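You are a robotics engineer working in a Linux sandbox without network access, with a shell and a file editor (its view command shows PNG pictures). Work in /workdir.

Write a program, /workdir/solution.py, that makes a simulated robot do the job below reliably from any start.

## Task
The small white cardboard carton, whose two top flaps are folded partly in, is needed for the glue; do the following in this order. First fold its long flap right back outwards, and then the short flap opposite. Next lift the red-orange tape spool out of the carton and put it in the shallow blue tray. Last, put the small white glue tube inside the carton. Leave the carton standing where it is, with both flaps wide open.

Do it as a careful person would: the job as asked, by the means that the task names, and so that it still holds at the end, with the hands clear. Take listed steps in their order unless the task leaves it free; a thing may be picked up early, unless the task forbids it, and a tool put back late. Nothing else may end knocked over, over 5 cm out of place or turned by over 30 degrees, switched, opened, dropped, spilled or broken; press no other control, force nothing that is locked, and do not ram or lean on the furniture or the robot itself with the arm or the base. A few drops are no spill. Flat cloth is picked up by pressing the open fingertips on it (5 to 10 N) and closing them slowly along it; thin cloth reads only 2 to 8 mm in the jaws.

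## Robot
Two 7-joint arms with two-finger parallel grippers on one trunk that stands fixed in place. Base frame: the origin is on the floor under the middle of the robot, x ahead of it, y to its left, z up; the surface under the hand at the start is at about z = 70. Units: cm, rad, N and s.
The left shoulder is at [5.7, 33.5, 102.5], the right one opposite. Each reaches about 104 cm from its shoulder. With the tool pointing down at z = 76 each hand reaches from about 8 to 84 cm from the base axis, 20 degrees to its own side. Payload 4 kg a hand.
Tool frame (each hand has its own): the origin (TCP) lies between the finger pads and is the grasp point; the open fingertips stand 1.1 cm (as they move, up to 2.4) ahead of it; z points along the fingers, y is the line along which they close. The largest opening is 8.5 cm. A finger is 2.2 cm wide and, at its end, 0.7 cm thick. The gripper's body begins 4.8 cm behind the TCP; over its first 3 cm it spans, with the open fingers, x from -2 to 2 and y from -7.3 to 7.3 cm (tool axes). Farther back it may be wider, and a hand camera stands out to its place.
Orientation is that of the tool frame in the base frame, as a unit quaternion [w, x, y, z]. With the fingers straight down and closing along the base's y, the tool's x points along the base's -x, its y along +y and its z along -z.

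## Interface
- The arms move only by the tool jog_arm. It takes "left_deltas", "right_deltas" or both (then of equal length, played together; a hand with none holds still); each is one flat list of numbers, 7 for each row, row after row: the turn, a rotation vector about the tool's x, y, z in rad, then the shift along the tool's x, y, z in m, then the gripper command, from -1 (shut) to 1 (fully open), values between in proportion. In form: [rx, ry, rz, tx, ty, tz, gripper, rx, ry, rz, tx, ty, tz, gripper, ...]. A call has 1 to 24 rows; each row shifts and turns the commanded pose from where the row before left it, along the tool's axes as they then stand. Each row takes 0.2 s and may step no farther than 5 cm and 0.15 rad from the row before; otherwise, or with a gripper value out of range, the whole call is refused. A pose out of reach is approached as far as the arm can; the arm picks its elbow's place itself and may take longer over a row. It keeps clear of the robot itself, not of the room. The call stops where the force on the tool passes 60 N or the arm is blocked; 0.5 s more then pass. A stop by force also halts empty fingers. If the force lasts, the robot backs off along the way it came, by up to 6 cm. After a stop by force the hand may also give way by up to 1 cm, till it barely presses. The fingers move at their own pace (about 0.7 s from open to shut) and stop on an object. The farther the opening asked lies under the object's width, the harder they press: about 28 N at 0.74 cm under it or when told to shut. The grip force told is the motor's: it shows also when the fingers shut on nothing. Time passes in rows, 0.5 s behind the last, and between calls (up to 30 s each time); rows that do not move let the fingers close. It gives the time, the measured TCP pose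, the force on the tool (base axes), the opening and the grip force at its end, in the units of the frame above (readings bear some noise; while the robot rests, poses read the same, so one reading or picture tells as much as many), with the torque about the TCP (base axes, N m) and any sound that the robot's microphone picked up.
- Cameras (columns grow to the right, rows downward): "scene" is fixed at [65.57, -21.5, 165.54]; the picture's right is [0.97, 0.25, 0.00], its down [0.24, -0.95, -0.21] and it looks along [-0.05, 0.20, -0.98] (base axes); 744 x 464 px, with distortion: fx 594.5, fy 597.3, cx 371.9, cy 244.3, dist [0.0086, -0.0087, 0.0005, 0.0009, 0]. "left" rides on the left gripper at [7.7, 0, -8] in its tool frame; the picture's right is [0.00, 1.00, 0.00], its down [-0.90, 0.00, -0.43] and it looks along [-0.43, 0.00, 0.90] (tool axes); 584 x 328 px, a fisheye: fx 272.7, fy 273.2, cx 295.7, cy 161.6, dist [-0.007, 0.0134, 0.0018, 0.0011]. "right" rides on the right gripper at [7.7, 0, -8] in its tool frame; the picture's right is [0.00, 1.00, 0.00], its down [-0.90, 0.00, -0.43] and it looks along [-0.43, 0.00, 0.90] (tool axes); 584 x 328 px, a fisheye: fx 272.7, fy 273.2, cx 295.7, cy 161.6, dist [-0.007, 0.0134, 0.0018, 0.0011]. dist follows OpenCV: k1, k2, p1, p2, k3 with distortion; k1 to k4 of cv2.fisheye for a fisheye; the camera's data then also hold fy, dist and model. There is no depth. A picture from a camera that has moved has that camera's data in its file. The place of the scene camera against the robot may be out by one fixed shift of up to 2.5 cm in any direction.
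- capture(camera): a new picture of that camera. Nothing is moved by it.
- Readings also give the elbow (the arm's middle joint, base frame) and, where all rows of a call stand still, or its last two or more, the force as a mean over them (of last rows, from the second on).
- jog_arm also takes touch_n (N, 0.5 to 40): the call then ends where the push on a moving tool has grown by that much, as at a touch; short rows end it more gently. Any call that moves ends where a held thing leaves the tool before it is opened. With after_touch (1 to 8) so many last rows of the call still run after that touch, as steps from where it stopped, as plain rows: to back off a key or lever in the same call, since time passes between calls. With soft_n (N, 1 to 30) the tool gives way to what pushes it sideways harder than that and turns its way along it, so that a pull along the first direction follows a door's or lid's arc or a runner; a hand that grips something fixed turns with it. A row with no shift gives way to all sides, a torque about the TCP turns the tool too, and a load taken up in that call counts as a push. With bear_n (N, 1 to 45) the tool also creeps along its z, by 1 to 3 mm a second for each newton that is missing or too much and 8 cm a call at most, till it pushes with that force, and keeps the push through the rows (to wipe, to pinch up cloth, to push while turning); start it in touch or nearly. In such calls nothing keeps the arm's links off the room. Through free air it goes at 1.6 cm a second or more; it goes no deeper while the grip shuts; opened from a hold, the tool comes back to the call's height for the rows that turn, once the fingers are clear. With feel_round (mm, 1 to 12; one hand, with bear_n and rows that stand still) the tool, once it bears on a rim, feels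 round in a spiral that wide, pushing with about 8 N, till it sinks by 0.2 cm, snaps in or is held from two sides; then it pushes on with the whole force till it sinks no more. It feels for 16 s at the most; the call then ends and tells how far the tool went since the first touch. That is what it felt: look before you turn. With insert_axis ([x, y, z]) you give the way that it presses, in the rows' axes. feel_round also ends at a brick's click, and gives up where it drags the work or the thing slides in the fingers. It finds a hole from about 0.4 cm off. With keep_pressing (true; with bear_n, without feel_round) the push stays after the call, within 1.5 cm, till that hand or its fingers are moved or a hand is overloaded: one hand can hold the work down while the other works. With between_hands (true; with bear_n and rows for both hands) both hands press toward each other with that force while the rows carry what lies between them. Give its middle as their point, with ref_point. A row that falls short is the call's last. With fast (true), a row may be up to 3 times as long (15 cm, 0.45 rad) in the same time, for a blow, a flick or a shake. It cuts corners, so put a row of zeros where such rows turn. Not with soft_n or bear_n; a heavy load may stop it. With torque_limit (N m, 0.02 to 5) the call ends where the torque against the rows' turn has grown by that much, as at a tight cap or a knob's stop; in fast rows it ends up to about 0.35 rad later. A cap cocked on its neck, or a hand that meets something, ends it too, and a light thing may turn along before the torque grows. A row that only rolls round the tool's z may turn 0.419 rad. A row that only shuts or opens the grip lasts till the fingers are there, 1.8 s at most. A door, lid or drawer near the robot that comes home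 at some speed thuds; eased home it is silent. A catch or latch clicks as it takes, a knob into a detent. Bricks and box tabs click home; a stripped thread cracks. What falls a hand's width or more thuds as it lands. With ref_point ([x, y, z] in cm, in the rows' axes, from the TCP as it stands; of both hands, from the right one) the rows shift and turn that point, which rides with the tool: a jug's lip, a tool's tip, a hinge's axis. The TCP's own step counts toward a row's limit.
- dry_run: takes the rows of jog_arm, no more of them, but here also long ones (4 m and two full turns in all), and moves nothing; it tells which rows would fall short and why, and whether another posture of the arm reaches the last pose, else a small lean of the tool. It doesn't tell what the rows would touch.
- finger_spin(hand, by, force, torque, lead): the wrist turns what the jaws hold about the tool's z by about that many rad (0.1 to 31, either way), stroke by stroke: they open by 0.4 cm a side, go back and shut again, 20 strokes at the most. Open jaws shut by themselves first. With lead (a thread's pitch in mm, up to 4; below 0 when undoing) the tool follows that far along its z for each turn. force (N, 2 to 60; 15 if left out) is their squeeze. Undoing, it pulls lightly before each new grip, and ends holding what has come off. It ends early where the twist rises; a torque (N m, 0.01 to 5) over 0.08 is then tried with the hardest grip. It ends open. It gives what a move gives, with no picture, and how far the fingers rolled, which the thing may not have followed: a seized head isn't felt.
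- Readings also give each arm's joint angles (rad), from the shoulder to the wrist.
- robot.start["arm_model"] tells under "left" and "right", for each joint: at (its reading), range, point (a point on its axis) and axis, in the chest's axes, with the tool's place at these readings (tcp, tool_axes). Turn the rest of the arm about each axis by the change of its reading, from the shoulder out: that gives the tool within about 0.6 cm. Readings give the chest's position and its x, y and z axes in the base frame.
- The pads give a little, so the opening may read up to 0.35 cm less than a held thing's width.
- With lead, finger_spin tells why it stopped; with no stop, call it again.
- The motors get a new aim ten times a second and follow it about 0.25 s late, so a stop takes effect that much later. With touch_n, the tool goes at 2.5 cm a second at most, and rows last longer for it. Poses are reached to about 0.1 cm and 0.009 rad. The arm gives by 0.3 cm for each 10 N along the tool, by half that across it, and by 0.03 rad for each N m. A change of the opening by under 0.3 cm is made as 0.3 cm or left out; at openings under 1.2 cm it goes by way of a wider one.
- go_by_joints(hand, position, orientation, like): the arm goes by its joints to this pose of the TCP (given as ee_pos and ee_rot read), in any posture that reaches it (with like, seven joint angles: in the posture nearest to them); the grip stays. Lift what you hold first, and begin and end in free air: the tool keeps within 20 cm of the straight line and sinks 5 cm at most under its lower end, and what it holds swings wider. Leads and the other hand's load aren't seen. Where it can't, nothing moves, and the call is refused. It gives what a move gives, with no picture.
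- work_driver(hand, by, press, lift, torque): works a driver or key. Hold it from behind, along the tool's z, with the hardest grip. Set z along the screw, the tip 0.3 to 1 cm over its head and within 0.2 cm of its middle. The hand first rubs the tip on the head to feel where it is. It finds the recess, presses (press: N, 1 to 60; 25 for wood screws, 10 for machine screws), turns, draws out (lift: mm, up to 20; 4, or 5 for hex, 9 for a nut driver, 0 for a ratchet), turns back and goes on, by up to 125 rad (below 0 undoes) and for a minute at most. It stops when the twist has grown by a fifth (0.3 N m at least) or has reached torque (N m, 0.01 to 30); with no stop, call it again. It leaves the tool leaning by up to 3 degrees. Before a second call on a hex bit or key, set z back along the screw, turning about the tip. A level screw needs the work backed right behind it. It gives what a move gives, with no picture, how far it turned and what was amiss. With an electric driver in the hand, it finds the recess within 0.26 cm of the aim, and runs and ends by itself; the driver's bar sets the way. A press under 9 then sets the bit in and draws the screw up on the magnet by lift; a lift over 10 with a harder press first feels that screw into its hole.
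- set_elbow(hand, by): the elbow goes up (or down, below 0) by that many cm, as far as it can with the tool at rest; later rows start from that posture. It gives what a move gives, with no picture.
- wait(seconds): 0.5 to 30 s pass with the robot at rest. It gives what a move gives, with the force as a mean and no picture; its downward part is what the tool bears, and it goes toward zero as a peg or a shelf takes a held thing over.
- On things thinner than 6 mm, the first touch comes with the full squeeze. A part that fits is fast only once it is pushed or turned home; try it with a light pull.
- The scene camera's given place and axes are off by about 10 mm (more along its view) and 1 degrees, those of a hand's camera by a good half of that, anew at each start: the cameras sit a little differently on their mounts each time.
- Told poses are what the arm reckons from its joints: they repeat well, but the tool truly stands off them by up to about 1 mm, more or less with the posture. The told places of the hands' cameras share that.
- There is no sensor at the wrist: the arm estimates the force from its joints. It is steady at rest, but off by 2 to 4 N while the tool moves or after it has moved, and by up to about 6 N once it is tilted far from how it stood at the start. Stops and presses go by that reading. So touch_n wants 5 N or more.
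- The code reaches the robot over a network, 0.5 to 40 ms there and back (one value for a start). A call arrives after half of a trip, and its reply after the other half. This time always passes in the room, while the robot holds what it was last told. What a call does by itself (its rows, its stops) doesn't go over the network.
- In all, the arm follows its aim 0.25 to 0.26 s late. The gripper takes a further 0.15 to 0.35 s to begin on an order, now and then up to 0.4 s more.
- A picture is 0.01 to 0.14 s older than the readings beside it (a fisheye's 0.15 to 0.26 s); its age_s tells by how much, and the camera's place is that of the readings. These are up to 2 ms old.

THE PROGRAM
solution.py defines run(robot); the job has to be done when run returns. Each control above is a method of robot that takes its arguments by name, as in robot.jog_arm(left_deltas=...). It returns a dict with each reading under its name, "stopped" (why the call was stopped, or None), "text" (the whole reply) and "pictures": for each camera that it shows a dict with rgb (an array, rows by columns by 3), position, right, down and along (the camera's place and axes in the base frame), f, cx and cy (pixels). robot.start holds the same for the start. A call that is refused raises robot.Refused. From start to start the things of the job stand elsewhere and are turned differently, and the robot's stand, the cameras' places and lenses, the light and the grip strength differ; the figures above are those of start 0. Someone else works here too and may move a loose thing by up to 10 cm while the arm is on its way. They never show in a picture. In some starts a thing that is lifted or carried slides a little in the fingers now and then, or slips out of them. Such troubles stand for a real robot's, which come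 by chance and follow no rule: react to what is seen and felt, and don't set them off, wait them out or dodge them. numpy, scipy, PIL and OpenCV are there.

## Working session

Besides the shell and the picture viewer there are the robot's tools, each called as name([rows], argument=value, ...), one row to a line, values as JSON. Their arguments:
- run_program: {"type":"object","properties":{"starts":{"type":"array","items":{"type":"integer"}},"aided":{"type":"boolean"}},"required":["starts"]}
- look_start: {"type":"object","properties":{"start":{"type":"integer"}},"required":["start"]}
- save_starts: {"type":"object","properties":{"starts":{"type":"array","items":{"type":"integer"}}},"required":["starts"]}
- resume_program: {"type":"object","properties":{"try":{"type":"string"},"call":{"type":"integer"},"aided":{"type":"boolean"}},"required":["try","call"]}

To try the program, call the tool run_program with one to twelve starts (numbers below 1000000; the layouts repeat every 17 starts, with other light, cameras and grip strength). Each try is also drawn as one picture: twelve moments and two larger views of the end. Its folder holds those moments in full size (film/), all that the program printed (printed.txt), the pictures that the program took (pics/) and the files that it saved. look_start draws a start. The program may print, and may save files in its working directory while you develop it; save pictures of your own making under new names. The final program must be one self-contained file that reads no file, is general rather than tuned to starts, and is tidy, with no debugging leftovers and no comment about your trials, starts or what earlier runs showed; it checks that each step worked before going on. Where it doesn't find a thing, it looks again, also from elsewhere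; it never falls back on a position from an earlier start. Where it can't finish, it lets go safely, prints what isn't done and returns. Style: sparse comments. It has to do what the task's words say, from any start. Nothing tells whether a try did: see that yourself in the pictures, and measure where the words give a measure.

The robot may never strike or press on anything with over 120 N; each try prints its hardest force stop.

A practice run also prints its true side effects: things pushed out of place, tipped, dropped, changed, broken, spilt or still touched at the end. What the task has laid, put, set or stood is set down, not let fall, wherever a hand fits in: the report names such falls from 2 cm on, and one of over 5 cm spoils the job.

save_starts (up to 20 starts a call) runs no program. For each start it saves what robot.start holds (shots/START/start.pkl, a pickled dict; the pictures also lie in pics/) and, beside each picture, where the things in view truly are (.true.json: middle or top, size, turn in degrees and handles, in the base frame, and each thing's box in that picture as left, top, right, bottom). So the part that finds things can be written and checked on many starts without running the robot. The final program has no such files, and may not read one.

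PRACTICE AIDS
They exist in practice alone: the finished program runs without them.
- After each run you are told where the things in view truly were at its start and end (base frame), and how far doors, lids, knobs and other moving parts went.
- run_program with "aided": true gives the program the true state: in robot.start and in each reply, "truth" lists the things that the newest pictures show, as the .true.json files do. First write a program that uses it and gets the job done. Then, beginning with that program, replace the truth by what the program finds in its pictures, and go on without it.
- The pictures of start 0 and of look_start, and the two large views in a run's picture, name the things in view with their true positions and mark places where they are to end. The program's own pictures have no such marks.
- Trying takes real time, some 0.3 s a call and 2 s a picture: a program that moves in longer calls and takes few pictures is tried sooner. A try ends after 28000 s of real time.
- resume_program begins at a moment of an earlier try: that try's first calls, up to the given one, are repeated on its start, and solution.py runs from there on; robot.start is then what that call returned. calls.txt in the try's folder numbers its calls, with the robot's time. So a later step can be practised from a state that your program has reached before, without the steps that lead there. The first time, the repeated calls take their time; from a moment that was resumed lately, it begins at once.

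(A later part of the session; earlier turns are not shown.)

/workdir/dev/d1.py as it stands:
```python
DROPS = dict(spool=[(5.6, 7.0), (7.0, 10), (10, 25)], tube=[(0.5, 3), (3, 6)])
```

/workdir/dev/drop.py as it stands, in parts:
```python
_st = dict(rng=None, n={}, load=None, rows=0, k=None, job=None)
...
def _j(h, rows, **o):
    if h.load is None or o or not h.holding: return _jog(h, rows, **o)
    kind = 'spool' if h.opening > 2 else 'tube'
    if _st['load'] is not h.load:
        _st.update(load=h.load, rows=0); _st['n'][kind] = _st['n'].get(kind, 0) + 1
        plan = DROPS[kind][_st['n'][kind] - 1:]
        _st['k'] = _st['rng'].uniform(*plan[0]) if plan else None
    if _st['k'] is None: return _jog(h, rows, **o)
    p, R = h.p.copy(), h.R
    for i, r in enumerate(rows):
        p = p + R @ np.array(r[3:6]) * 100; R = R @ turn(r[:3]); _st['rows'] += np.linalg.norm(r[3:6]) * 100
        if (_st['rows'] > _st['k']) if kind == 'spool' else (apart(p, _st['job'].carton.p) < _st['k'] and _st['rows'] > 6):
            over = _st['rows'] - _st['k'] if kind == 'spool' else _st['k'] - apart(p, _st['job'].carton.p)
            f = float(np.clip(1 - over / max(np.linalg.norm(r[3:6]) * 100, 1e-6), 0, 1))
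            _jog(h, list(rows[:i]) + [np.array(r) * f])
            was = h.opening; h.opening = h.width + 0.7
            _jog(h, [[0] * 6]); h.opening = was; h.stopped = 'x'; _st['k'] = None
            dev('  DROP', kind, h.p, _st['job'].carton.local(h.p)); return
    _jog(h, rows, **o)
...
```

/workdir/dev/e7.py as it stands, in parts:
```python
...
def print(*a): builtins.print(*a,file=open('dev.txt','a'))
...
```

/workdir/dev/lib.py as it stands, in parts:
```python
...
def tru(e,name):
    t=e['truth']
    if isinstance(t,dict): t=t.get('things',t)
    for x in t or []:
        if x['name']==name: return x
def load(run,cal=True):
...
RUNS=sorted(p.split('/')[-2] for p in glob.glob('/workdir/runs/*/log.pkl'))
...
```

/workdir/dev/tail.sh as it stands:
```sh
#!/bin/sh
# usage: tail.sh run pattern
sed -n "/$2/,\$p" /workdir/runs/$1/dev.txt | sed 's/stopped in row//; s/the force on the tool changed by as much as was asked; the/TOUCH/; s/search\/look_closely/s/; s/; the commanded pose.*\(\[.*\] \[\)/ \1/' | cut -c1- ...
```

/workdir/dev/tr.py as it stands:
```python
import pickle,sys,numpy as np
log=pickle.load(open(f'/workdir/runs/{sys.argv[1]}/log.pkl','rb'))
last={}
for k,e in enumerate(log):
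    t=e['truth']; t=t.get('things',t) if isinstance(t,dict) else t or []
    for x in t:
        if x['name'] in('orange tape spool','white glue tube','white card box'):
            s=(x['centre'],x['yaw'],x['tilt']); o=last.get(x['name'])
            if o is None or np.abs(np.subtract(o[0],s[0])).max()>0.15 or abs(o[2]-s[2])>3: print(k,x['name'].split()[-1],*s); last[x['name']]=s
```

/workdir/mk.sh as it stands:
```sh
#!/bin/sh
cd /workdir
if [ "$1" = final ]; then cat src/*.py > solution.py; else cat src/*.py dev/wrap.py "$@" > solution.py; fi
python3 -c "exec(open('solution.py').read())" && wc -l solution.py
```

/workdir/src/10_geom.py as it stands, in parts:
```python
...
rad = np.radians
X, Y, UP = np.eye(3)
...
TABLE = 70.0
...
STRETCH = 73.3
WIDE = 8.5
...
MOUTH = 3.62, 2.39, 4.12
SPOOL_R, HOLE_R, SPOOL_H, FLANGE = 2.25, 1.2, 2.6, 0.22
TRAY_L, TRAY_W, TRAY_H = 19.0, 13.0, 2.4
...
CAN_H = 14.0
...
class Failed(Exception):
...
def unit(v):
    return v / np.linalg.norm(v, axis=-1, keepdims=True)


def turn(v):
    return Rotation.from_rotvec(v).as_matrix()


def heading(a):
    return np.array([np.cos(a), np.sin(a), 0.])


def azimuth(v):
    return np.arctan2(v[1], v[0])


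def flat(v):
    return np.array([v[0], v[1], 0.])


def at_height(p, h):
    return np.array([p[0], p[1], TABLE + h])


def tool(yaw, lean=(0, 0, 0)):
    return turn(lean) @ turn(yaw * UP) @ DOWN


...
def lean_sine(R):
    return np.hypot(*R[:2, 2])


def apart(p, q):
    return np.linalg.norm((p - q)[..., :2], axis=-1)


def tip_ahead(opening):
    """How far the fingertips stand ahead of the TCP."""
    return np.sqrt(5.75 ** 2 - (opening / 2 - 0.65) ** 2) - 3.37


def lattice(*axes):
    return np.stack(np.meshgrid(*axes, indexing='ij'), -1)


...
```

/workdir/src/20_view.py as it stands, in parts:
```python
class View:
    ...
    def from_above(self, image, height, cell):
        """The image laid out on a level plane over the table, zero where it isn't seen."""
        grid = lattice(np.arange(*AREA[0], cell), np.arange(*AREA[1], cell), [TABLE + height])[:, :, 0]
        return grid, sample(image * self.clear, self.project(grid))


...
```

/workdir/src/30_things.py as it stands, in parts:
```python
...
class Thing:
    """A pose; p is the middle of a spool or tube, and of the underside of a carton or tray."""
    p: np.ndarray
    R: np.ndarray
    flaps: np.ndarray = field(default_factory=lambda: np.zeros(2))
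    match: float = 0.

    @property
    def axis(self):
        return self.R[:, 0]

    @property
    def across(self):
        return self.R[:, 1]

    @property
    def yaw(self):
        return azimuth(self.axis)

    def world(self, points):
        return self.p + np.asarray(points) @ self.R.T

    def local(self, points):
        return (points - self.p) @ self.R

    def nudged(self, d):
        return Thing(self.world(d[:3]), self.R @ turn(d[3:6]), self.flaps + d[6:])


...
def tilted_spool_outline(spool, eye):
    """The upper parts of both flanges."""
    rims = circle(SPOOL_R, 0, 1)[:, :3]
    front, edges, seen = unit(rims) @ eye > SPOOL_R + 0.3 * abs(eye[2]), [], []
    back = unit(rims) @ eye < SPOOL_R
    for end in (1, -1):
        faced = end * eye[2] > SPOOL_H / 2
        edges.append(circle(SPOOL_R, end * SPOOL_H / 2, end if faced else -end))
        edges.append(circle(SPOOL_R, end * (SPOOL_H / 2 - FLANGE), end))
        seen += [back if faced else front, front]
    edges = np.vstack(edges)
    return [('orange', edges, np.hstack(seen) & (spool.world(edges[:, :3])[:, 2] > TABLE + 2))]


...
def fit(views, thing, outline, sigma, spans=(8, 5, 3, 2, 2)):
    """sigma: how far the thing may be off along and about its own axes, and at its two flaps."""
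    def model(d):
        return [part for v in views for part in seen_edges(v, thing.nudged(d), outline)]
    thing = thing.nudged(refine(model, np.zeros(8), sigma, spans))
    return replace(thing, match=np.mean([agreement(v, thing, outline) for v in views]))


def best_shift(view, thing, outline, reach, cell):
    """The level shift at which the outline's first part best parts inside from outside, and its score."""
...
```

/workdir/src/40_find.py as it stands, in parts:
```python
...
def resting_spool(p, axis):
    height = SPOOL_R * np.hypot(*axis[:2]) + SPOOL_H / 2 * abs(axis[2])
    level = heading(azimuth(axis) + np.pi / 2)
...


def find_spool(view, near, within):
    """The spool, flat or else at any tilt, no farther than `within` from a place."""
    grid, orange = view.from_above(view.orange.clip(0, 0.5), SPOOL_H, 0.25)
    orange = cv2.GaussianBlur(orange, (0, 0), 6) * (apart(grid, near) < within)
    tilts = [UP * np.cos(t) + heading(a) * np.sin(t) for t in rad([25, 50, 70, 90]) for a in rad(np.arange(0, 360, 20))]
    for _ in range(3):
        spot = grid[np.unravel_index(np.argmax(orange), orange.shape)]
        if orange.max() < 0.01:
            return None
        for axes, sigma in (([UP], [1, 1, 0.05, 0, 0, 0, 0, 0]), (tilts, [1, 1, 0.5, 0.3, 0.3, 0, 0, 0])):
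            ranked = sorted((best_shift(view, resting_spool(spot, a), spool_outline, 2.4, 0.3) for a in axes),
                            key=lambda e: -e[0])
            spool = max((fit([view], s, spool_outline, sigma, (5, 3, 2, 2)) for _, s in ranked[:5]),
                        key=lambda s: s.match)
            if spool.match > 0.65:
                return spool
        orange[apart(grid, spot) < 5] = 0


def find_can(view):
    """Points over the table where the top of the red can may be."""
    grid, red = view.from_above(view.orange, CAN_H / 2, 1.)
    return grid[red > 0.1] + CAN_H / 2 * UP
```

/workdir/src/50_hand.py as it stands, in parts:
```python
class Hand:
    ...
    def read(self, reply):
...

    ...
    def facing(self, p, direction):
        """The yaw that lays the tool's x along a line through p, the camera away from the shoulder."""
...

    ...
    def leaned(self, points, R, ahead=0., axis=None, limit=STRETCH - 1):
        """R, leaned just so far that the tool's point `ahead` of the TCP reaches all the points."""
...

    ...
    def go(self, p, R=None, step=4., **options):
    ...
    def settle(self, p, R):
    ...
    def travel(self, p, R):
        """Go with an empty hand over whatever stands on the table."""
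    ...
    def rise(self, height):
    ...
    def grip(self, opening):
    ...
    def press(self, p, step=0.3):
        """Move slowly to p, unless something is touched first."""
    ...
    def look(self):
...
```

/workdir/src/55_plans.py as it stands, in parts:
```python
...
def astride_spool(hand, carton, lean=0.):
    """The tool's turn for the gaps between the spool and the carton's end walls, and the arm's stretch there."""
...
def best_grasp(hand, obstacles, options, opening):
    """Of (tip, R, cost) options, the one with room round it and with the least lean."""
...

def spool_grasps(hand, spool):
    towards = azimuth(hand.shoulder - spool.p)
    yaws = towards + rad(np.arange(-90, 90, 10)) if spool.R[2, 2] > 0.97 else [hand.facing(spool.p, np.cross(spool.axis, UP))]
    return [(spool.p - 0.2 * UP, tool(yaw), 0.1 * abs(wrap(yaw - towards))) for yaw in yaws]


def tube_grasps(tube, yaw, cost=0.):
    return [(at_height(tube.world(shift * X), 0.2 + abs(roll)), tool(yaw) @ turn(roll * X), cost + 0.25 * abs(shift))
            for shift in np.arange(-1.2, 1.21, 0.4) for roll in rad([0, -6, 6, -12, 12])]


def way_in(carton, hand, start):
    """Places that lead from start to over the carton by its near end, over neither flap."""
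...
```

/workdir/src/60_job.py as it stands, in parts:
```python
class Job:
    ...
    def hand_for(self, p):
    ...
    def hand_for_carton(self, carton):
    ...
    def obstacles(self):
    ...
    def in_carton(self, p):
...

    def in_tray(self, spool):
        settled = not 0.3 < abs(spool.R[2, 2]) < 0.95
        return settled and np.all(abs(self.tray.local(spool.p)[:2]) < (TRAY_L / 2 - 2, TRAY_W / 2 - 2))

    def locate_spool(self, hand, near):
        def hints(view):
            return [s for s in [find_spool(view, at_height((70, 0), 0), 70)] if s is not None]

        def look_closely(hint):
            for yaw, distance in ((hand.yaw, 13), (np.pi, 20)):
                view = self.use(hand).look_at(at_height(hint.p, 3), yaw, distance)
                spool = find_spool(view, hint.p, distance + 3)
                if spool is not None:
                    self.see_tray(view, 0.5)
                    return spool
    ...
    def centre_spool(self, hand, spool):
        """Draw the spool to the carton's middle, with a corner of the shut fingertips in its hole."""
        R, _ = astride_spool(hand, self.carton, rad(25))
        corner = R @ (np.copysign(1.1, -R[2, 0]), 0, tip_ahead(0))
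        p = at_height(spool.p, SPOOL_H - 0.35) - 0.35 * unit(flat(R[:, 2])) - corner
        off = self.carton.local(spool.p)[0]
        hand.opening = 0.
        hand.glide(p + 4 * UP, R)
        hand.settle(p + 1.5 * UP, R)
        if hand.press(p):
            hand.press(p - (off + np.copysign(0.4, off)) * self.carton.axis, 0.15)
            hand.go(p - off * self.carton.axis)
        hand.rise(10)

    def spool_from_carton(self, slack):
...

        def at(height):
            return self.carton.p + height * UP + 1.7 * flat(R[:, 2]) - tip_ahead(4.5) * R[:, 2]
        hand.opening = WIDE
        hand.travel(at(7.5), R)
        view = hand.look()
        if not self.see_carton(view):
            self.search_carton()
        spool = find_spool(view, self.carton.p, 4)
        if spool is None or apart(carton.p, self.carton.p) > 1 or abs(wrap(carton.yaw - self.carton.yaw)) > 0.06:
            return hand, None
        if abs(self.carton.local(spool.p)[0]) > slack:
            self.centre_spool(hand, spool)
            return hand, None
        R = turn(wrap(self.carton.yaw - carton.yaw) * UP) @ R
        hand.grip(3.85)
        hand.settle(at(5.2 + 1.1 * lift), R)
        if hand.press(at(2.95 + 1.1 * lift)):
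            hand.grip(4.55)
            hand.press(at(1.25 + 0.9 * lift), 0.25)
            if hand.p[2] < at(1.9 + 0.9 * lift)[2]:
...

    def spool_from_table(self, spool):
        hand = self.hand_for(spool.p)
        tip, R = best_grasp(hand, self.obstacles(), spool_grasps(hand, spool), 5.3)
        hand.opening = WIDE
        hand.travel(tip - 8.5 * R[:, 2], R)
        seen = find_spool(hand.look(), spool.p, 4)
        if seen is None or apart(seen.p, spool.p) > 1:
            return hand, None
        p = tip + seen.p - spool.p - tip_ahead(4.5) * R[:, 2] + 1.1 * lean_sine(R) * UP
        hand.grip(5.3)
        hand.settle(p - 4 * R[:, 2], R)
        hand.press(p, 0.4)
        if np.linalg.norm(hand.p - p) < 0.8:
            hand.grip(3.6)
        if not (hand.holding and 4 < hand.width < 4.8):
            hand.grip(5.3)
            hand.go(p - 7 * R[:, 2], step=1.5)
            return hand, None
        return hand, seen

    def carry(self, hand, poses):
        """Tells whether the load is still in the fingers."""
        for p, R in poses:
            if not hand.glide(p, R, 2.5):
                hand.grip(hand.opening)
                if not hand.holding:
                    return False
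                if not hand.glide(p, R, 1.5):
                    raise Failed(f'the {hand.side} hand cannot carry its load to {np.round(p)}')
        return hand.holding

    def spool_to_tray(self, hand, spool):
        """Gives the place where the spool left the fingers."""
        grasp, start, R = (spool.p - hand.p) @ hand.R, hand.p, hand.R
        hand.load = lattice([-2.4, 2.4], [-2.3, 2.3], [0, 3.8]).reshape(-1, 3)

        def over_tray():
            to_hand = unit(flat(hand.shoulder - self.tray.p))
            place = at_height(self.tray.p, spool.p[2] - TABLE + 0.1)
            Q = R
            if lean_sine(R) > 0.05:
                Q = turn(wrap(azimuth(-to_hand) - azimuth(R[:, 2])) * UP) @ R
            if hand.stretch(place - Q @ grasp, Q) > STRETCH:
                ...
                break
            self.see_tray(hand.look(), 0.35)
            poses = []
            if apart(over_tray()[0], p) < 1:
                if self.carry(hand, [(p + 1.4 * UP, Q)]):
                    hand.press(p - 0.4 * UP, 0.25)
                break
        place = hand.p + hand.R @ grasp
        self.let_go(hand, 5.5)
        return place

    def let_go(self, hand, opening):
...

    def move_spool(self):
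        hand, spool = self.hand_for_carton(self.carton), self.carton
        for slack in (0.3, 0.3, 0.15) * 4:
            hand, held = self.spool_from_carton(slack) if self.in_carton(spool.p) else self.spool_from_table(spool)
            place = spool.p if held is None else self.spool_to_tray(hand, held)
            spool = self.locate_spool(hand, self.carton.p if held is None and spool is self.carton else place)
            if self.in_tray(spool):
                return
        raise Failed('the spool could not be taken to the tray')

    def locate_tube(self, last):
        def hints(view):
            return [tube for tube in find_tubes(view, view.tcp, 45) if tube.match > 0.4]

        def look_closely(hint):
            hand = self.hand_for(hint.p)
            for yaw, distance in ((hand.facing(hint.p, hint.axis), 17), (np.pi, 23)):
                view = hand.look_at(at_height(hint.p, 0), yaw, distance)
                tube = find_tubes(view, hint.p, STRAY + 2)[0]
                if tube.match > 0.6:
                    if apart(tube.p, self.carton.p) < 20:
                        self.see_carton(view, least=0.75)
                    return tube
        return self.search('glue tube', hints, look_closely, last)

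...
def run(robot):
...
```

View /workdir/v/a.png

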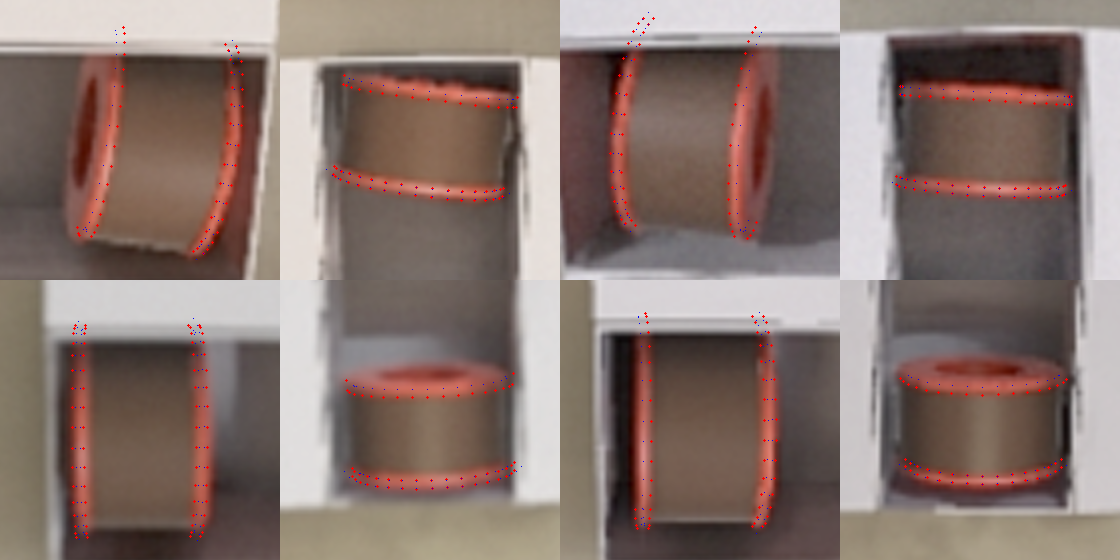

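```bash
cd /workdir && python3 - <<'E'
def sub(p,a,b):
    s=open(p).read(); assert s.count(a)==1,(p,a,s.count(a)); open(p,'w').write(s.replace(a,b))
sub('src/10_geom.py','2.6, 0.22','2.6, 0.27\nLEANING, ON_EDGE = rad(14), rad(62)')
T='src/30_things.py'
sub(T,'[:, 2] > TABLE + 2))]','[:, 2] > spool.p[2] + 0.4))]')
sub(T,'''    def world(self, points):''','''    @property
    def tilt(self):
        return np.arccos(min(abs(self.R[2, 2]), 1))

    def world(self, points):''')
F='src/40_find.py'
s=open(F).read(); a=s.index('def find_spool'); b=s.index('def find_can')
s=s[:a]+'''def find_spool(view, near, within, least=0.55):
    """The spool, flat or else at any tilt, no farther than `within` from a place."""
    def best(spot, axes, outline, sigma):
        ranked = sorted((best_shift(view, resting_spool(spot, a), outline, 2.4, 0.2) for a in axes), key=lambda e: -e[0])
        return max((fit([view], s, outline, sigma, (5, 3, 2, 2)) for _, s in ranked[:5]), key=lambda s: s.match)
    grid, orange = view.from_above(view.orange.clip(0, 0.5), SPOOL_H, 0.25)
    orange = cv2.GaussianBlur(orange, (0, 0), 6) * (apart(grid, near) < within)
    tilts = [UP * np.cos(t) + heading(a) * np.sin(t) for t in rad([25, 45, 67, 90]) for a in rad(np.arange(0, 360, 20))]
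    for _ in range(3):
        if orange.max() < 0.005:
            return None
        spot = grid[np.unravel_index(np.argmax(orange), orange.shape)]
        spool = best(spot, [UP], spool_outline, [1, 1, 0.05, 0, 0, 0, 0, 0])
        if spool.match > 0.7:
            return spool
        spool = best(spot, tilts, tilted_spool_outline, [1, 0.2, 0.2, 0.3, 0.3, 0, 0, 0])
        if spool.match > least:
            return spool
        orange[apart(grid, spot) < 5] = 0


'''+s[b:]
open(F,'w').write(s)
P='src/55_plans.py'
s=open(P).read(); a=s.index('def spool_grasps'); b=s.index('def tube_grasps')
s=s[:a]+'''def spool_grasps(hand, spool):
    """The width of the spool in the jaws, and the ways to take it: round the tape, or on edge by its faces."""
    if spool.tilt < LEANING:
        towards = azimuth(hand.shoulder - spool.p)
        return 4.3, [(spool.p - 0.2 * UP, tool(towards + a), 0.1 * abs(a)) for a in rad(np.arange(-90, 90, 10))]
    level = np.cross(spool.R[:, 2], UP)
    width, height, along = (SPOOL_H, 0.9, level) if spool.tilt > ON_EDGE else (4.3, -0.2, np.cross(level, UP))
    R = tool(hand.facing(spool.p, along))
    return width, [(spool.p + height * UP, R @ turn(a * Y), 0.) for a in rad(np.arange(0, 31, 5))]


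'''+s[b:]
open(P,'w').write(s)
J='src/60_job.py'
sub(J,'''    def in_tray(self, spool):
        settled = not 0.3 < abs(spool.R[2, 2]) < 0.95
        return settled and np.all(abs(self.tray.local(spool.p)[:2]) < (TRAY_L / 2 - 2, TRAY_W / 2 - 2))
''','''    def in_tray(self, p):
        return np.all(abs(self.tray.local(p)[:2]) < (TRAY_L / 2 - 1, TRAY_W / 2 - 1))
''')
sub(J,'at_height((70, 0), 0), 70)]','view.tcp, 45, 0.35)]')
s=open(J).read(); a=s.index('    def spool_from_table'); b=s.index('    def carry')
s=s[:a]+'''    def stray_spool(self, spool):
        hand = self.hand_for_carton(self.carton) if self.in_carton(spool.p) else self.hand_for(spool.p)
        width, grasps = spool_grasps(hand, spool)
        tip, R = best_grasp(hand, self.obstacles(), grasps, width + 1)
        hand.opening = WIDE
        hand.travel(tip - 9.5 * R[:, 2], R)
        seen = find_spool(hand.look(), spool.p, 4)
        if seen is None or apart(seen.p, spool.p) > 1:
            return hand, None
        p = tip + flat(seen.p - spool.p) - tip_ahead(width) * R[:, 2] + 1.1 * lean_sine(R) * UP
        hand.grip(width + 1)
        hand.settle(p - 3.5 * R[:, 2], R)
        if not hand.press(p, 0.25):
            hand.go(hand.p - 0.15 * R[:, 2])
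        if np.linalg.norm(hand.p - p) < 1.2:
            hand.grip(width - 0.6)
        if not (hand.holding and abs(hand.width - width) < 0.5):
            hand.grip(width + 1)
            hand.go(p - 7 * R[:, 2], step=1.5)
            return hand, None
        return hand, seen

    def lay_flat(self, spool):
        """Press on the top of a tilted spool and draw it over to the side that has more room."""
        hand, side = self.hand_for(spool.p), unit(flat(spool.R[:, 2]))
        way = max((side, -side), key=lambda d: apart(self.obstacles(), spool.p + 1.5 * d).min())
        top = spool.p + SPOOL_R * unit(UP - spool.R[2, 2] * spool.R[:, 2])
        R = hand.leaned(np.array([top, top + 4 * way]), tool(hand.facing(top, np.cross(side, UP))), tip_ahead(0))
        p = top - tip_ahead(0) * R[:, 2]
        hand.opening = 0.
        hand.travel(p + 3.5 * UP, R)
        if not hand.press(p - 0.6 * UP, 0.2):
            hand.go(hand.p + 4 * way, step=0.5)
        hand.rise(11)
        return hand, None

'''+s[b:]
a=s.index('    def move_spool'); b=s.index('    def locate_tube')
s=s[:a]+'''    def move_spool(self):
        spool = resting_spool(self.carton.p, UP)
        for slack in (0.3, 0.3, 0.15) * 4:
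            if self.in_carton(spool.p) and spool.tilt < LEANING:
                hand, held = self.spool_from_carton(slack)
            elif self.in_carton(spool.p) if spool.tilt < ON_EDGE else self.in_tray(spool.p):
                hand, held = self.lay_flat(spool)
            else:
                hand, held = self.stray_spool(spool)
            spool = self.locate_spool(hand, spool.p if held is None else self.spool_to_tray(hand, held))
            if self.in_tray(spool.p) and spool.tilt < LEANING:
                return
        raise Failed('the spool could not be taken to the tray')

'''+s[b:]
open(J,'w').write(s)
sub(J,"hand.load = lattice([-2.4, 2.4], [-2.3, 2.3], [0, 3.8]).reshape(-1, 3)","hand.load = grasp + lattice([-2.4, 2.4], [-2.3, 2.3], [-2, 1.7]).reshape(-1, 3)")
sub(J,"self.let_go(hand, 5.5)","self.let_go(hand, hand.width + 1.2)")
E
cat > dev/t32.py <<'E'
exec(open('/workdir/dev/lib.py').read())
import time
for run in('015_start34','015_start35','015_start36','015_start42'):
    V=load(run)
    for v in V[7:]:
        t=tru(v.e,'orange tape spool'); t0=time.time()
        f=find_spool(v,v.tcp,45 if v.tcp[2]>95 else 16,0.35)
        print(run[-2:],v.k,'z%.0f'%v.tcp[2],t and (t['centre'],t['tilt']),f and (f.p.round(1).tolist(),'%.0f %.2f'%(np.degrees(f.tilt),f.match)),'%.1fs'%(time.time()-t0)) if v.k>11 else None
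E
python3 dev/t32.py | head -50
```

```text
34 12 z86 ([74.7, -5.0, 72.2], 90) ([74.9, -4.9, 72.4], '86 0.85') 0.4s
34 13 z93 ([74.7, -5.0, 72.2], 90) ([74.9, -5.5, 72.4], '89 0.79') 0.3s
34 14 z98 ([74.7, -5.0, 72.2], 90) None 0.0s
34 15 z97 ([74.7, -5.0, 72.2], 90) ([82.3, 39.4, 72.3], '24 0.74') 0.3s
34 16 z98 ([74.7, -5.0, 72.2], 90) None 0.0s
34 17 z98 ([74.7, -5.0, 72.2], 90) ([72.4, -2.4, 72.7], '67 0.67') 0.3s
34 18 z98 ([74.7, -5.0, 72.2], 90) None 0.3s
34 19 z98 ([74.7, -5.0, 72.2], 90) ([74.9, -5.3, 72.4], '89 0.54') 0.3s
34 20 z98 ([74.7, -5.0, 72.2], 90) ([81.5, 42.5, 72.2], '26 0.50') 0.3s
34 21 z98 ([74.7, -5.0, 72.2], 90) ([74.9, -5.1, 72.4], '89 0.77') 0.3s
35 12 z86 ([78.0, 5.2, 71.4], 0) ([78.0, 5.0, 71.4], '0 0.97') 0.0s
35 13 z79 ([78.0, 5.2, 71.4], 0) ([78.0, 5.0, 71.4], '0 0.98') 0.0s
35 14 z86 ([79.1, 5.1, 72.2], 90) ([79.0, 4.6, 72.4], '89 0.83') 0.3s
35 15 z93 ([79.1, 5.1, 72.2], 90) ([79.2, 4.9, 72.4], '90 0.88') 0.3s
35 16 z98 ([79.1, 5.1, 72.2], 90) None 0.0s
35 17 z97 ([79.1, 5.1, 72.2], 90) ([79.1, 4.9, 72.4], '89 0.62') 0.3s
35 18 z98 ([79.1, 5.1, 72.2], 90) None 0.0s
35 19 z98 ([79.1, 5.1, 72.2], 90) None 0.0s
35 20 z98 ([79.1, 5.1, 72.2], 90) ([78.5, 4.6, 72.7], '62 0.75') 0.3s
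35 21 z98 ([79.1, 5.1, 72.2], 90) None 0.0s
35 22 z98 ([79.1, 5.1, 72.2], 90) ([88.8, 56.4, 72.2], '22 0.54') 0.3s
35 23 z98 ([79.1, 5.1, 72.2], 90) ([79.2, 4.8, 72.4], '88 0.69') 0.3s
36 12 z86 ([71.1, -5.1, 72.2], 90) ([71.0, -5.2, 72.4], '89 0.84') 0.4s
36 13 z93 ([71.1, -5.1, 72.2], 90) ([71.1, -5.3, 72.4], '90 0.91') 0.3s
36 14 z98 ([71.1, -5.1, 72.2], 90) ([71.3, -5.2, 72.3], '89 0.87') 0.3s
36 15 z97 ([71.1, -5.1, 72.2], 90) ([81.6, 39.8, 72.7], '66 0.59') 0.3s
36 16 z98 ([71.1, -5.1, 72.2], 90) None 0.0s
36 17 z98 ([71.1, -5.1, 72.2], 90) ([70.9, -3.0, 72.7], '67 0.50') 0.3s
36 18 z98 ([71.1, -5.1, 72.2], 90) ([71.2, -5.0, 72.4], '90 0.64') 0.6s
36 19 z98 ([71.1, -5.1, 72.2], 90) ([71.2, -5.4, 72.4], '90 0.60') 0.3s
36 20 z98 ([71.1, -5.1, 72.2], 90) ([80.8, 41.1, 72.6], '47 0.60') 0.3s
36 21 z98 ([71.1, -5.1, 72.2], 90) ([71.1, -5.5, 72.4], '89 0.71') 0.3s
42 12 z86 ([66.3, -0.1, 72.2], 90) ([66.3, 0.1, 72.5], '90 0.91') 0.3s
42 13 z93 ([66.3, -0.1, 72.2], 90) ([66.5, -0.3, 72.3], '89 0.80') 0.3s
42 14 z98 ([66.3, -0.1, 72.2], 90) ([76.3, 42.4, 72.7], '68 0.78') 0.3s
42 15 z97 ([66.3, -0.1, 72.2], 90) ([66.5, -0.0, 72.4], '88 0.82') 0.3s
42 16 z98 ([66.3, -0.1, 72.2], 90) ([67.1, -1.4, 72.7], '63 0.90') 0.3s
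42 17 z98 ([66.3, -0.1, 72.2], 90) ([67.5, 1.2, 72.7], '64 0.74') 0.3s
42 18 z98 ([66.3, -0.1, 72.2], 90) ([69.0, -1.7, 72.7], '68 1.00') 0.3s
42 19 z98 ([66.3, -0.1, 72.2], 90) ([69.3, 1.5, 72.7], '68 1.00') 0.3s
42 20 z98 ([66.3, -0.1, 72.2], 90) ([75.6, 49.7, 72.2], '28 0.53') 0.3s
42 21 z98 ([66.3, -0.1, 72.2], 90) ([69.4, 0.5, 72.6], '44 1.00') 0.3s
```

```bash
cd /workdir && cat > dev/t33.py <<'E'
exec(open('/workdir/dev/lib.py').read())
def ratio(v):
    rgb = cv2.GaussianBlur(np.asarray(v.rgb, np.float32), (0, 0), 0.7) + 2
    grey, coolness = rgb.mean(2), rgb[..., 2] / rgb[..., 0]
    bright = grey > np.median(grey[v.lens])
    table = bright & (coolness < 1.13 * np.percentile(coolness[bright], 20))
    r, g, b = np.moveaxis(rgb / np.median(rgb[table], 0), -1, 0)
    return g/r,b/g,r
for run in [r for r in RUNS if r>='013']:
    V=load(run); out=[]
    for v in V:
        if v.k==0 or 'locate_spool' in v.tag and v.k<13:
            q,bg,r=ratio(v); lab,n=ndimage.label(v.orange>0.12); 
            if n==0: continue
            sz=ndimage.sum(lab>0,lab,range(1,n+1)); m=lab==1+np.argmax(sz)
            out.append('%s n%d g/r %s b/g %.2f r %.2f'%('can' if v.k==0 else 'spool',m.sum(),np.percentile(q[m],[3,25,50]).round(2),np.median(bg[m]),np.median(r[m])))
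    print(run[-3:],' | '.join(out[:1]+out[-1:]))
E
python3 dev/t33.py
```

```text
104 can n552 g/r [0.1  0.22 0.36] b/g 1.12 r 0.52 | spool n2097 g/r [0.16 0.43 0.45] b/g 0.93 r 1.23
105 can n619 g/r [0.07 0.18 0.34] b/g 1.16 r 0.50 | spool n1892 g/r [0.22 0.41 0.43] b/g 0.89 r 1.35
106 can n618 g/r [0.08 0.2  0.34] b/g 1.10 r 0.50 | spool n2020 g/r [0.25 0.45 0.46] b/g 0.91 r 1.25
107 can n593 g/r [0.07 0.17 0.31] b/g 1.12 r 0.50 | spool n2261 g/r [0.26 0.42 0.43] b/g 0.89 r 1.40
108 can n533 g/r [0.09 0.19 0.35] b/g 1.14 r 0.47 | spool n1993 g/r [0.21 0.37 0.38] b/g 0.90 r 1.32
110 can n609 g/r [0.08 0.2  0.31] b/g 1.19 r 0.52 | spool n2157 g/r [0.18 0.36 0.38] b/g 0.91 r 1.32
111 can n660 g/r [0.08 0.18 0.34] b/g 1.16 r 0.56 | spool n1986 g/r [0.18 0.36 0.38] b/g 0.89 r 1.45
112 can n519 g/r [0.1  0.24 0.36] b/g 1.14 r 0.52 | spool n2387 g/r [0.27 0.46 0.47] b/g 0.90 r 1.28
113 can n654 g/r [0.07 0.16 0.34] b/g 1.15 r 0.56 | spool n2060 g/r [0.2  0.43 0.45] b/g 0.93 r 1.21
114 can n484 g/r [0.1  0.22 0.37] b/g 1.12 r 0.53 | spool n2012 g/r [0.24 0.45 0.46] b/g 0.95 r 1.28
115 can n563 g/r [0.08 0.19 0.35] b/g 1.06 r 0.47 | spool n1975 g/r [0.34 0.37 0.38] b/g 0.90 r 1.24
116 can n573 g/r [0.08 0.19 0.34] b/g 1.19 r 0.54 | spool n1844 g/r [0.19 0.39 0.4 ] b/g 0.90 r 1.31
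110 can n613 g/r [0.08 0.19 0.32] b/g 1.19 r 0.53 | spool n2178 g/r [0.18 0.37 0.38] b/g 0.91 r 1.32
113 can n654 g/r [0.07 0.16 0.34] b/g 1.15 r 0.56 | spool n2080 g/r [0.2  0.43 0.45] b/g 0.93 r 1.21
115 can n567 g/r [0.08 0.18 0.34] b/g 1.07 r 0.47 | spool n1971 g/r [0.35 0.37 0.39] b/g 0.90 r 1.25
t34 can n635 g/r [0.09 0.19 0.34] b/g 1.12 r 0.51 | spool n412 g/r [0.28 0.46 0.51] b/g 0.98 r 0.68
t35 can n460 g/r [0.06 0.13 0.27] b/g 1.16 r 0.47 | spool n2049 g/r [0.3  0.35 0.37] b/g 0.90 r 1.10
t36 can n520 g/r [0.09 0.2  0.36] b/g 1.13 r 0.50 | spool n267 g/r [0.4  0.44 0.48] b/g 0.99 r 0.71
t42 can n542 g/r [0.1  0.23 0.37] b/g 1.15 r 0.54 | spool n257 g/r [0.41 0.44 0.47] b/g 0.97 r 0.78
```

```bash
cd /workdir && python3 - <<'E'
def sub(p,a,b):
    s=open(p).read(); assert s.count(a)==1,(p,a,s.count(a)); open(p,'w').write(s.replace(a,b))
F='src/40_find.py'
sub(F,'def find_spool(view, near, within, least=0.55):','def find_spool(view, near, within, can, least=0.6):')
sub(F,'''    for _ in range(3):
        if orange.max() < 0.005:
            return None
        spot = grid[np.unravel_index(np.argmax(orange), orange.shape)]
        spool = best(spot, [UP], spool_outline, [1, 1, 0.05, 0, 0, 0, 0, 0])
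''','''    for _ in range(6):
        if orange.max() < 0.005:
            return None
        spot = grid[np.unravel_index(np.argmax(orange), orange.shape)]
        orange[apart(grid, spot) < 5] = 0
        sight = np.linspace(spot, view.eye, 30)
        if np.any(apart(sight[sight[:, 2] < TABLE + CAN_H, None], can) < 4):
            continue
        spool = best(spot, [UP], spool_outline, [1, 1, 0.05, 0, 0, 0, 0, 0])
''')
sub(F,'''            return spool
        orange[apart(grid, spot) < 5] = 0
''','''            return spool
''')
J='src/60_job.py'
sub(J,'view.tcp, 45, 0.35)','view.tcp, 45, self.can, 0.4)')
sub(J,'hint.p, distance + 3)','hint.p, distance + 3, self.can)')
sub(J,'find_spool(view, self.carton.p, 4)','find_spool(view, self.carton.p, 4, self.can)')
sub(J,'find_spool(hand.look(), spool.p, 4)','find_spool(hand.look(), spool.p, 4, self.can)')
sub(J,'''        if abs(self.carton.local(spool.p)[0]) > slack:
''','''        if spool.tilt > LEANING:
            return hand, None
        if abs(self.carton.local(spool.p)[0]) > slack:
''')
E
sed -i 's/kind = .spool. if h.opening > 2 else/kind = "spool" if h.opening > 1.5 else/' dev/drop.py
echo 'DROPS = dict(spool=[(7.2, 10), (9, 30)], tube=[(0.5, 3), (3, 6)])' > dev/d1.py; ./mk.sh dev/drop.py dev/d1.py
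```

```text
1243 solution.py
```

run_program(starts=[34,35,42], aided=true)

```text
start 34: the program ran to its end; ended at 159 s after 111 calls; force stops 0; side effects: tape spool tipped; picture: runs/016_start34/film.png
truly, at the start (base frame, cm): white box lid middle [73.0, -4.3, 76.8], turned to 125.0 degrees (shut 175.0, open 0.0); white box flap middle [73.0, -6.4, 75.9], turned to -125.0 degrees (shut -170.0, open 0.0); orange tape spool middle [73.0, -5.0, 71.4], turned -90.0 degrees; board tray top [71.9, -19.3, 70.2], turned 15.0 degrees; white glue tube middle [66.3, 31.3, 70.5], turned -103.0 degrees; white card box middle [73.0, -5.0, 72.1], turned 0.0 degrees; blue board tray middle [71.9, -19.3, 71.2], turned 15.0 degrees; empty red can middle [81.6, 40.4, 76.8], turned -132.0 degrees
truly, at the end (base frame, cm): white box lid middle [72.7, 0.5, 74.2], turned to 1.4 degrees (shut 175.0, open 0.0); white box flap middle [74.6, -9.5, 74.2], turned to -1.0 degrees (shut -170.0, open 0.0); orange tape spool middle [71.8, -19.9, 71.5], turned -61.0 degrees; board tray top [72.0, -19.7, 70.2], turned 16.0 degrees; white glue tube middle [73.0, -4.6, 70.6], turned 168.0 degrees; white card box middle [73.8, -5.0, 72.1], turned 11.0 degrees; grey scrap tray middle [56.3, -70.2, 71.2], turned -90.0 degrees; steel alcohol dish middle [68.2, -65.2, 71.6], turned -90.0 degrees
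truly, parts that move: white box lid turns from 175 (shut) to 0 (open) degrees: 125 at the start, 1.4 to 125 on the way, 1.4 at the end; white box flap turns from -170 (shut) to 0 (open) degrees: -125 at the start, -125 to -1 on the way, -1 at the end; pliers handle turns from 0 (shut) to 38 (open) degrees: 0 at the start, 0 to 0 on the way, 0 at the end; curved tweezers arm turns from 0 (shut) to 4 (open) degrees: -0 at the start, -0 to -0 on the way, -0 at the end
The job is done.

start 35: the program ran to its end; ended at 246 s after 179 calls; force stops 0; side effects: tape spool tipped; picture: runs/016_start35/film.png
truly, at the start (base frame, cm): white box lid middle [78.0, 5.7, 76.8], turned to 125.0 degrees (shut 175.0, open 0.0); white box flap middle [78.0, 3.6, 75.9], turned to -125.0 degrees (shut -170.0, open 0.0); orange tape spool middle [78.0, 5.0, 71.4], turned -90.0 degrees; board tray top [62.6, -37.2, 70.2], turned -67.0 degrees; white glue tube middle [68.4, 20.6, 70.5], turned 166.0 degrees; white card box middle [78.0, 5.0, 72.1], turned 0.0 degrees; blue board tray middle [62.6, -37.2, 71.2], turned -67.0 degrees; steel alcohol dish middle [73.2, -55.2, 71.6], turned -90.0 degrees; grey scrap tray middle [61.3, -60.2, 71.2], turned -90.0 degrees; narrow charger lead tip middle [89.3, -39.3, 70.3], turned 179.0 degrees
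truly, at the end (base frame, cm): white box lid middle [78.0, 10.9, 74.3], turned to 2.6 degrees (shut 175.0, open 0.0); white box flap middle [78.3, 0.7, 74.3], turned to -4.2 degrees (shut -170.0, open 0.0); orange tape spool middle [62.4, -37.6, 71.5], turned -69.0 degrees; board tray top [62.6, -37.2, 70.2], turned -67.0 degrees; white glue tube middle [77.7, 4.8, 70.6], turned 175.0 degrees; white card box middle [78.2, 5.2, 72.1], turned 1.0 degrees; blue board tray middle [62.6, -37.2, 71.2], turned -67.0 degrees; grey scrap tray middle [61.3, -60.2, 71.2], turned -90.0 degrees; steel alcohol dish middle [73.2, -55.2, 71.6], turned -90.0 degrees
truly, parts that move: white box lid turns from 175 (shut) to 0 (open) degrees: 125 at the start, 2.6 to 125 on the way, 2.6 at the end; white box flap turns from -170 (shut) to 0 (open) degrees: -125 at the start, -125 to -4.2 on the way, -4.2 at the end; pliers handle turns from 0 (shut) to 38 (open) degrees: 0 at the start, 0 to 0 on the way, 0 at the end; donor phone screen slides from 0 (shut) to 1 (open) mm: 0.1 at the start, 0.1 to 0.1 on the way, 0.1 at the end
The job is done.

start 42: the program ran to its end; ended at 206 s after 152 calls; force stops 0; side effects: tape spool tipped; picture: runs/016_start42/film.png
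truly, at the start (base frame, cm): white box lid middle [68.0, 0.7, 76.8], turned to 125.0 degrees (shut 175.0, open 0.0); white box flap middle [68.0, -1.4, 75.9], turned to -125.0 degrees (shut -170.0, open 0.0); orange tape spool middle [68.0, 0.0, 71.4], turned -90.0 degrees; board tray top [69.2, -30.8, 70.2], turned 153.0 degrees; white glue tube middle [52.0, 22.7, 70.5], turned -29.0 degrees; white card box middle [68.0, 0.0, 72.1], turned 0.0 degrees; empty red can middle [76.6, 45.4, 76.8], turned -132.0 degrees; blue board tray middle [69.2, -30.8, 71.2], turned 153.0 degrees; white backlight panel middle [86.7, 32.6, 71.3], turned -128.0 degrees; small ivory phone shell middle [87.9, 30.1, 70.9], turned -95.0 degrees; white tablet back cover middle [88.1, 37.2, 70.7], turned -89.0 degrees; half-peeled display middle [89.2, 35.4, 71.2], turned -122.0 degrees; black phone back cover middle [90.9, 26.7, 70.2], turned -52.0 degrees
truly, at the end (base frame, cm): white box lid middle [68.0, 5.9, 74.1], turned to -0.0 degrees (shut 175.0, open 0.0); white box flap middle [67.7, -4.3, 74.2], turned to -1.6 degrees (shut -170.0, open 0.0); orange tape spool middle [68.4, -30.6, 71.5], turned -88.0 degrees; board tray top [69.2, -30.8, 70.2], turned 153.0 degrees; white glue tube middle [67.5, 1.4, 70.7], turned -5.0 degrees; white card box middle [67.8, 0.2, 72.1], turned -2.0 degrees; grey scrap tray middle [51.3, -65.2, 71.2], turned -90.0 degrees; steel alcohol dish middle [63.2, -60.2, 71.6], turned -90.0 degrees; blue board tray middle [69.2, -30.8, 71.2], turned 153.0 degrees; empty red can middle [76.6, 45.4, 76.8], turned -132.0 degrees
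truly, parts that move: white box lid turns from 175 (shut) to 0 (open) degrees: 125 at the start, -0 to 125 on the way, -0 at the end; white box flap turns from -170 (shut) to 0 (open) degrees: -125 at the start, -125 to -1.6 on the way, -1.6 at the end; pliers handle turns from 0 (shut) to 38 (open) degrees: 0 at the start, 0 to 0 on the way, 0 at the end; foil tape tail turns from 0 (shut) to 100 (open) degrees: -0.2 at the start, -0.2 to -0.2 on the way, -0.2 at the end; foil tape tail turns from 0 (shut) to 100 (open) degrees: -0.2 at the start, -0.2 to -0.2 on the way, -0.2 at the end; foil tape tail turns from 0 (shut) to 100 (open) degrees: 0.2 at the start, 0.2 to 0.2 on the way, 0.2 at the end; straight tweezers arm turns from 0 (shut) to 4 (open) degrees: -0 at the start, -0 to -0 on the way, -0 at the end
The job is done.
```

```bash
cd /workdir && for s in 34 35 42; do echo == $s; python3 dev/tr.py 016_start$s | tail -n +4; dev/tail.sh 016_start$s DROP | grep -E 'DROP|STOP|grip|inside' | cut -c1-120 | sed 's/(.* hand): //' | head -30; done
```

```text
== 34
8 spool [71.2, -5.2, 72.2] -90.0 90
10 spool [67.4, -9.2, 71.3] -61.0 180
10 box [73.8, -5.0, 72.1] 11.0 0
12 spool [71.9, -19.9, 76.8] -61.0 180
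13 spool [71.8, -19.9, 71.5] -61.0 180
16 tube [73.0, -4.6, 70.6] 168.0 5
  DROP spool [69.82 -5.08 78.85] [-3.22 -0.03  8.85]
     grip 3.6 -> 3.6 [69.82 -5.08 78.85] lean 0
     grip 3.6 -> 3.6 [71.26 -4.99 82.92] lean 0
   STOP call 56 move_spool/stray_spool  14 TOUCH [42.08 42.05 98.01] [71.3  -4.95 76.52]
     grip 2.0 -> 2.6 [71.31 -4.93 76.63] lean 0
  DROP spool [ 65.87 -11.58  81.97] [-7.17 -6.53 11.97]
     grip 2.0 -> 2.01 [ 65.86 -11.58  81.97] lean 0
     grip 5.3 -> 5.29 [67.54 -9.17 80.71] lean 1
     grip 3.6999999999999997 -> 4.44 [67.54 -9.2  73.34] lean 0
   STOP call 82 move_spool/spool_to_tray  8 TOUCH  [42.08 42.05 98.  ] [ 72.04 -19.91  73.55]
     grip 5.640000000000001 -> 5.59 [ 71.95 -19.89  73.55] lean 0
     grip 2.2 -> 2.24 [66.4  31.37 80.37] lean 0
     grip 0.7 -> 1.16 [66.44 31.2  72.65] lean 0
  DROP tube [71.31 -4.96 78.28] [-1.73  0.09  8.28]
     grip 0.7 -> 0.77 [71.31 -4.96 78.28] lean 9
     tube_inside True
== 35
8 spool [79.4, 5.2, 71.4] -89.0 180
16 spool [78.4, 5.3, 71.4] -88.0 180
20 spool [70.6, -4.2, 71.3] -69.0 180
20 box [78.2, 5.2, 72.1] 1.0 0
22 spool [62.4, -33.0, 76.8] -69.0 180
23 spool [62.5, -37.6, 76.7] -69.0 180
24 spool [62.4, -37.6, 71.5] -69.0 180
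27 tube [77.7, 4.8, 70.6] 175.0 5
  DROP spool [75.39  5.1  78.98] [-2.58  0.23  8.98]
     grip 3.6 -> 3.56 [75.38  5.1  78.98] lean 27
     grip 3.85 -> 3.81 [78.1   5.22 79.46] lean 26
     grip 4.55 -> 4.51 [78.21  5.28 75.38] lean 26
     grip 3.6 -> 4.29 [78.11  5.13 73.54] lean 26
  DROP spool [69.68 -0.34 78.97] [-8.5  -5.26  8.97]
     grip 3.6 -> 3.59 [69.57 -0.33 78.97] lean 25
     grip 5.3 -> 5.32 [70.66 -4.32 80.63] lean 1
     grip 3.6999999999999997 -> 4.48 [70.72 -4.22 73.36] lean 0
   STOP call 151 move_spool/spool_to_tray  8 TOUCH  [42.09 41.89 98.2 ] [ 62.5  -37.59  73.54]
     grip 5.680000000000001 -> 5.67 [ 62.5  -37.59  73.54] lean 0
     grip 2.2 -> 2.24 [68.57 20.59 80.41] lean 0
     grip 0.7 -> 1.16 [68.51 20.5  72.75] lean 0
  DROP tube [76.55  4.98 78.39] [-1.59  0.    8.39]
     grip 0.7 -> 0.68 [76.55  4.98 78.39] lean 8
     tube_inside True
== 42
8 spool [69.2, -0.1, 72.5] -91.0 135
9 spool [67.5, 0.4, 71.4] -84.0 180
9 box [67.8, 0.3, 72.1] -2.0 0
11 spool [67.7, 0.4, 71.4] -84.0 180
13 spool [67.9, 0.4, 71.4] -84.0 180
15 spool [60.3, -7.1, 71.3] -89.0 180
17 spool [68.4, -30.6, 76.6] -89.0 180
18 spool [68.4, -30.6, 71.5] -88.0 180
21 tube [67.5, 1.4, 70.7] -5.0 124
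  DROP spool [65.9  -0.08 78.77] [-2.09 -0.07  8.77]
     grip 3.6 -> 3.55 [65.91 -0.08 78.78] lean 0
   STOP call 54 move_spool/lay_flat  17 TOUCH [41.99 41.88 98.06] [70.98 -1.43 76.57]
     grip 3.85 -> 3.89 [67.82  0.2  79.65] lean 0
     grip 4.55 -> 4.59 [67.86  0.25 75.1 ] lean 0
   STOP call 81 move_spool/spool_from_carton  3 TOUCH  [41.99 41.88 98.06] [67.84  0.23 74.71]
     grip 3.85 -> 3.89 [67.88  0.25 74.95] lean 0
     grip 3.85 -> 3.85 [67.83  0.23 79.69] lean 0
     grip 4.55 -> 4.51 [67.88  0.26 75.02] lean 0
     grip 3.6 -> 4.4 [67.85  0.27 73.51] lean 0
  DROP spool [60.33 -7.14 78.94] [-7.25 -7.62  8.94]
     grip 3.6 -> 3.55 [60.33 -7.14 78.94] lean 0
     grip 5.3 -> 5.33 [60.28 -6.97 80.67] lean 0
     grip 3.6999999999999997 -> 4.4 [60.52 -7.03 73.36] lean 0
   STOP call 123 move_spool/spool_to_tray  8 TOUCH  [41.99 41.88 98.06] [ 68.55 -30.51  73.56]
     grip 5.6000000000000005 -> 5.7 [ 68.55 -30.51  73.56] lean 0
     grip 2.2 -> 2.15 [52.09 22.63 80.34] lean 0
     grip 0.7 -> 1.15 [52.12 22.7  72.57] lean 0
  DROP tube [65.53  0.42 78.32] [-2.3   0.11  8.32]
     grip 0.7 -> 0.7 [65.53  0.42 78.33] lean 0
     tube_inside True
```

```bash
cd /workdir && dev/tail.sh 016_start35 DROP | grep -v find_tray | cut -c1-120 | sed 's/(.* hand): //' | head -28; grep -n jog runs/016_start35/calls.txt | sed -n '30,38p' | cut -c1-200
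```

```text
  DROP spool [75.39  5.1  78.98] [-2.58  0.23  8.98]
     grip 3.6 -> 3.56 [75.38  5.1  78.98] lean 27
LOOK 8 call 48 74.0 left locate_spool/s [74.27  5.28 85.96]
     find_spool [79.43  4.99 71.38] yaw 90 tilt 0 m 0.85
LOOK 9 call 51 76.9 left move_spool/spool_from_carton [77.91  5.06 79.37]
     find_carton [78.09  4.99 70.  ] yaw 0 tilt 0 m 0.95 flaps [0. 1.]
     find_spool [79.37  5.01 71.37] yaw 90 tilt 0 m 1.00
LOOK 10 call 60 86.7 left locate_spool/s [77.23  5.74 85.77]
     find_spool [79.42  5.01 71.38] yaw 90 tilt 0 m 0.92
LOOK 11 call 63 89.6 left move_spool/spool_from_carton [78.03  5.16 79.43]
     find_carton [78.11  4.99 70.  ] yaw 0 tilt 0 m 0.97 flaps [0. 1.]
     find_spool [79.39  5.02 71.38] yaw 90 tilt 0 m 0.99
LOOK 12 call 72 100.3 left locate_spool/s [77.32  5.89 85.73]
     find_spool [79.43  5.01 71.38] yaw 90 tilt 0 m 0.90
LOOK 13 call 75 103.1 left move_spool/spool_from_carton [78.01  5.25 79.45]
     find_carton [78.1   4.98 70.  ] yaw 0 tilt 0 m 0.97 flaps [0. 1.]
     find_spool [79.38  5.   71.38] yaw 90 tilt 0 m 0.99
LOOK 14 call 84 113.9 left locate_spool/s [77.33  5.85 85.88]
     find_spool [79.42  4.96 71.38] yaw 90 tilt 0 m 0.91
LOOK 15 call 87 116.7 left move_spool/spool_from_carton [78.05  5.21 79.43]
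     find_carton [78.1  5.  70. ] yaw 0 tilt 0 m 0.97 flaps [0. 1.]
     find_spool [79.38  5.02 71.37] yaw 90 tilt 0 m 0.99
LOOK 16 call 98 131.9 left locate_spool/s [77.34  5.77 85.8 ]
     find_spool [78.44  5.11 71.39] yaw 90 tilt 0 m 0.99
LOOK 17 call 101 134.6 left move_spool/spool_from_carton [78.05  5.2  79.44]
     find_carton [78.1   5.01 70.  ] yaw 0 tilt 0 m 0.97 flaps [0. 1.]
     find_spool [78.38  5.13 71.38] yaw 90 tilt 0 m 0.98
LOOK 18 call 112 148.0 left locate_spool/s [76.52  5.98 85.72]
46:46 73.0 s jog_arm
49:49 75.9 s jog_arm
52:52 78.4 s jog_arm
53:53 79.6 s jog_arm
54:54 80.3 s jog_arm
55:55 81.1 s jog_arm
56:56 83.2 s jog_arm
57:57 84.2 s jog_arm
58:58 85.7 s jog_arm
```

```bash
cd /workdir && python3 - <<'E'
def sub(p,a,b):
    s=open(p).read(); assert s.count(a)==1,(p,a,s.count(a)); open(p,'w').write(s.replace(a,b))
sub('src/60_job.py','''        R, _ = astride_spool(hand, self.carton, rad(25))
''','''        R = hand.leaned(spool.p + UP, astride_spool(hand, self.carton, rad(25))[0], tip_ahead(0), limit=STRETCH - 0.3)
''')
s=open('dev/drop.py').read(); a=s.index('        if (_st[\'rows\'] > _st'); b=s.index('            f = float')
s=s[:a]+'''        job = _st['job']
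        if kind == 'tube': over = (_st['k'] - apart(p, job.carton.p)) if _st['rows'] > 6 else -1
        elif _st['k'] > 4: over = _st['rows'] - _st['k']
        else: over = _st['k'] - max(abs(job.tray.local(p + 2 * R[:, 2])[:2]) - (TRAY_L / 2, TRAY_W / 2)) if _st['rows'] > 6 else -1
        if over > 0:
'''+s[b:]
open('dev/drop.py','w').write(s)
E
echo 'DROPS = dict(spool=[(0.8, 2.2), (-1.5, 0.8)], tube=[(5, 7), (3.8, 5), (2.8, 3.8)])' > dev/d1.py; ./mk.sh dev/drop.py dev/d1.py
```

```text
1246 solution.py
```

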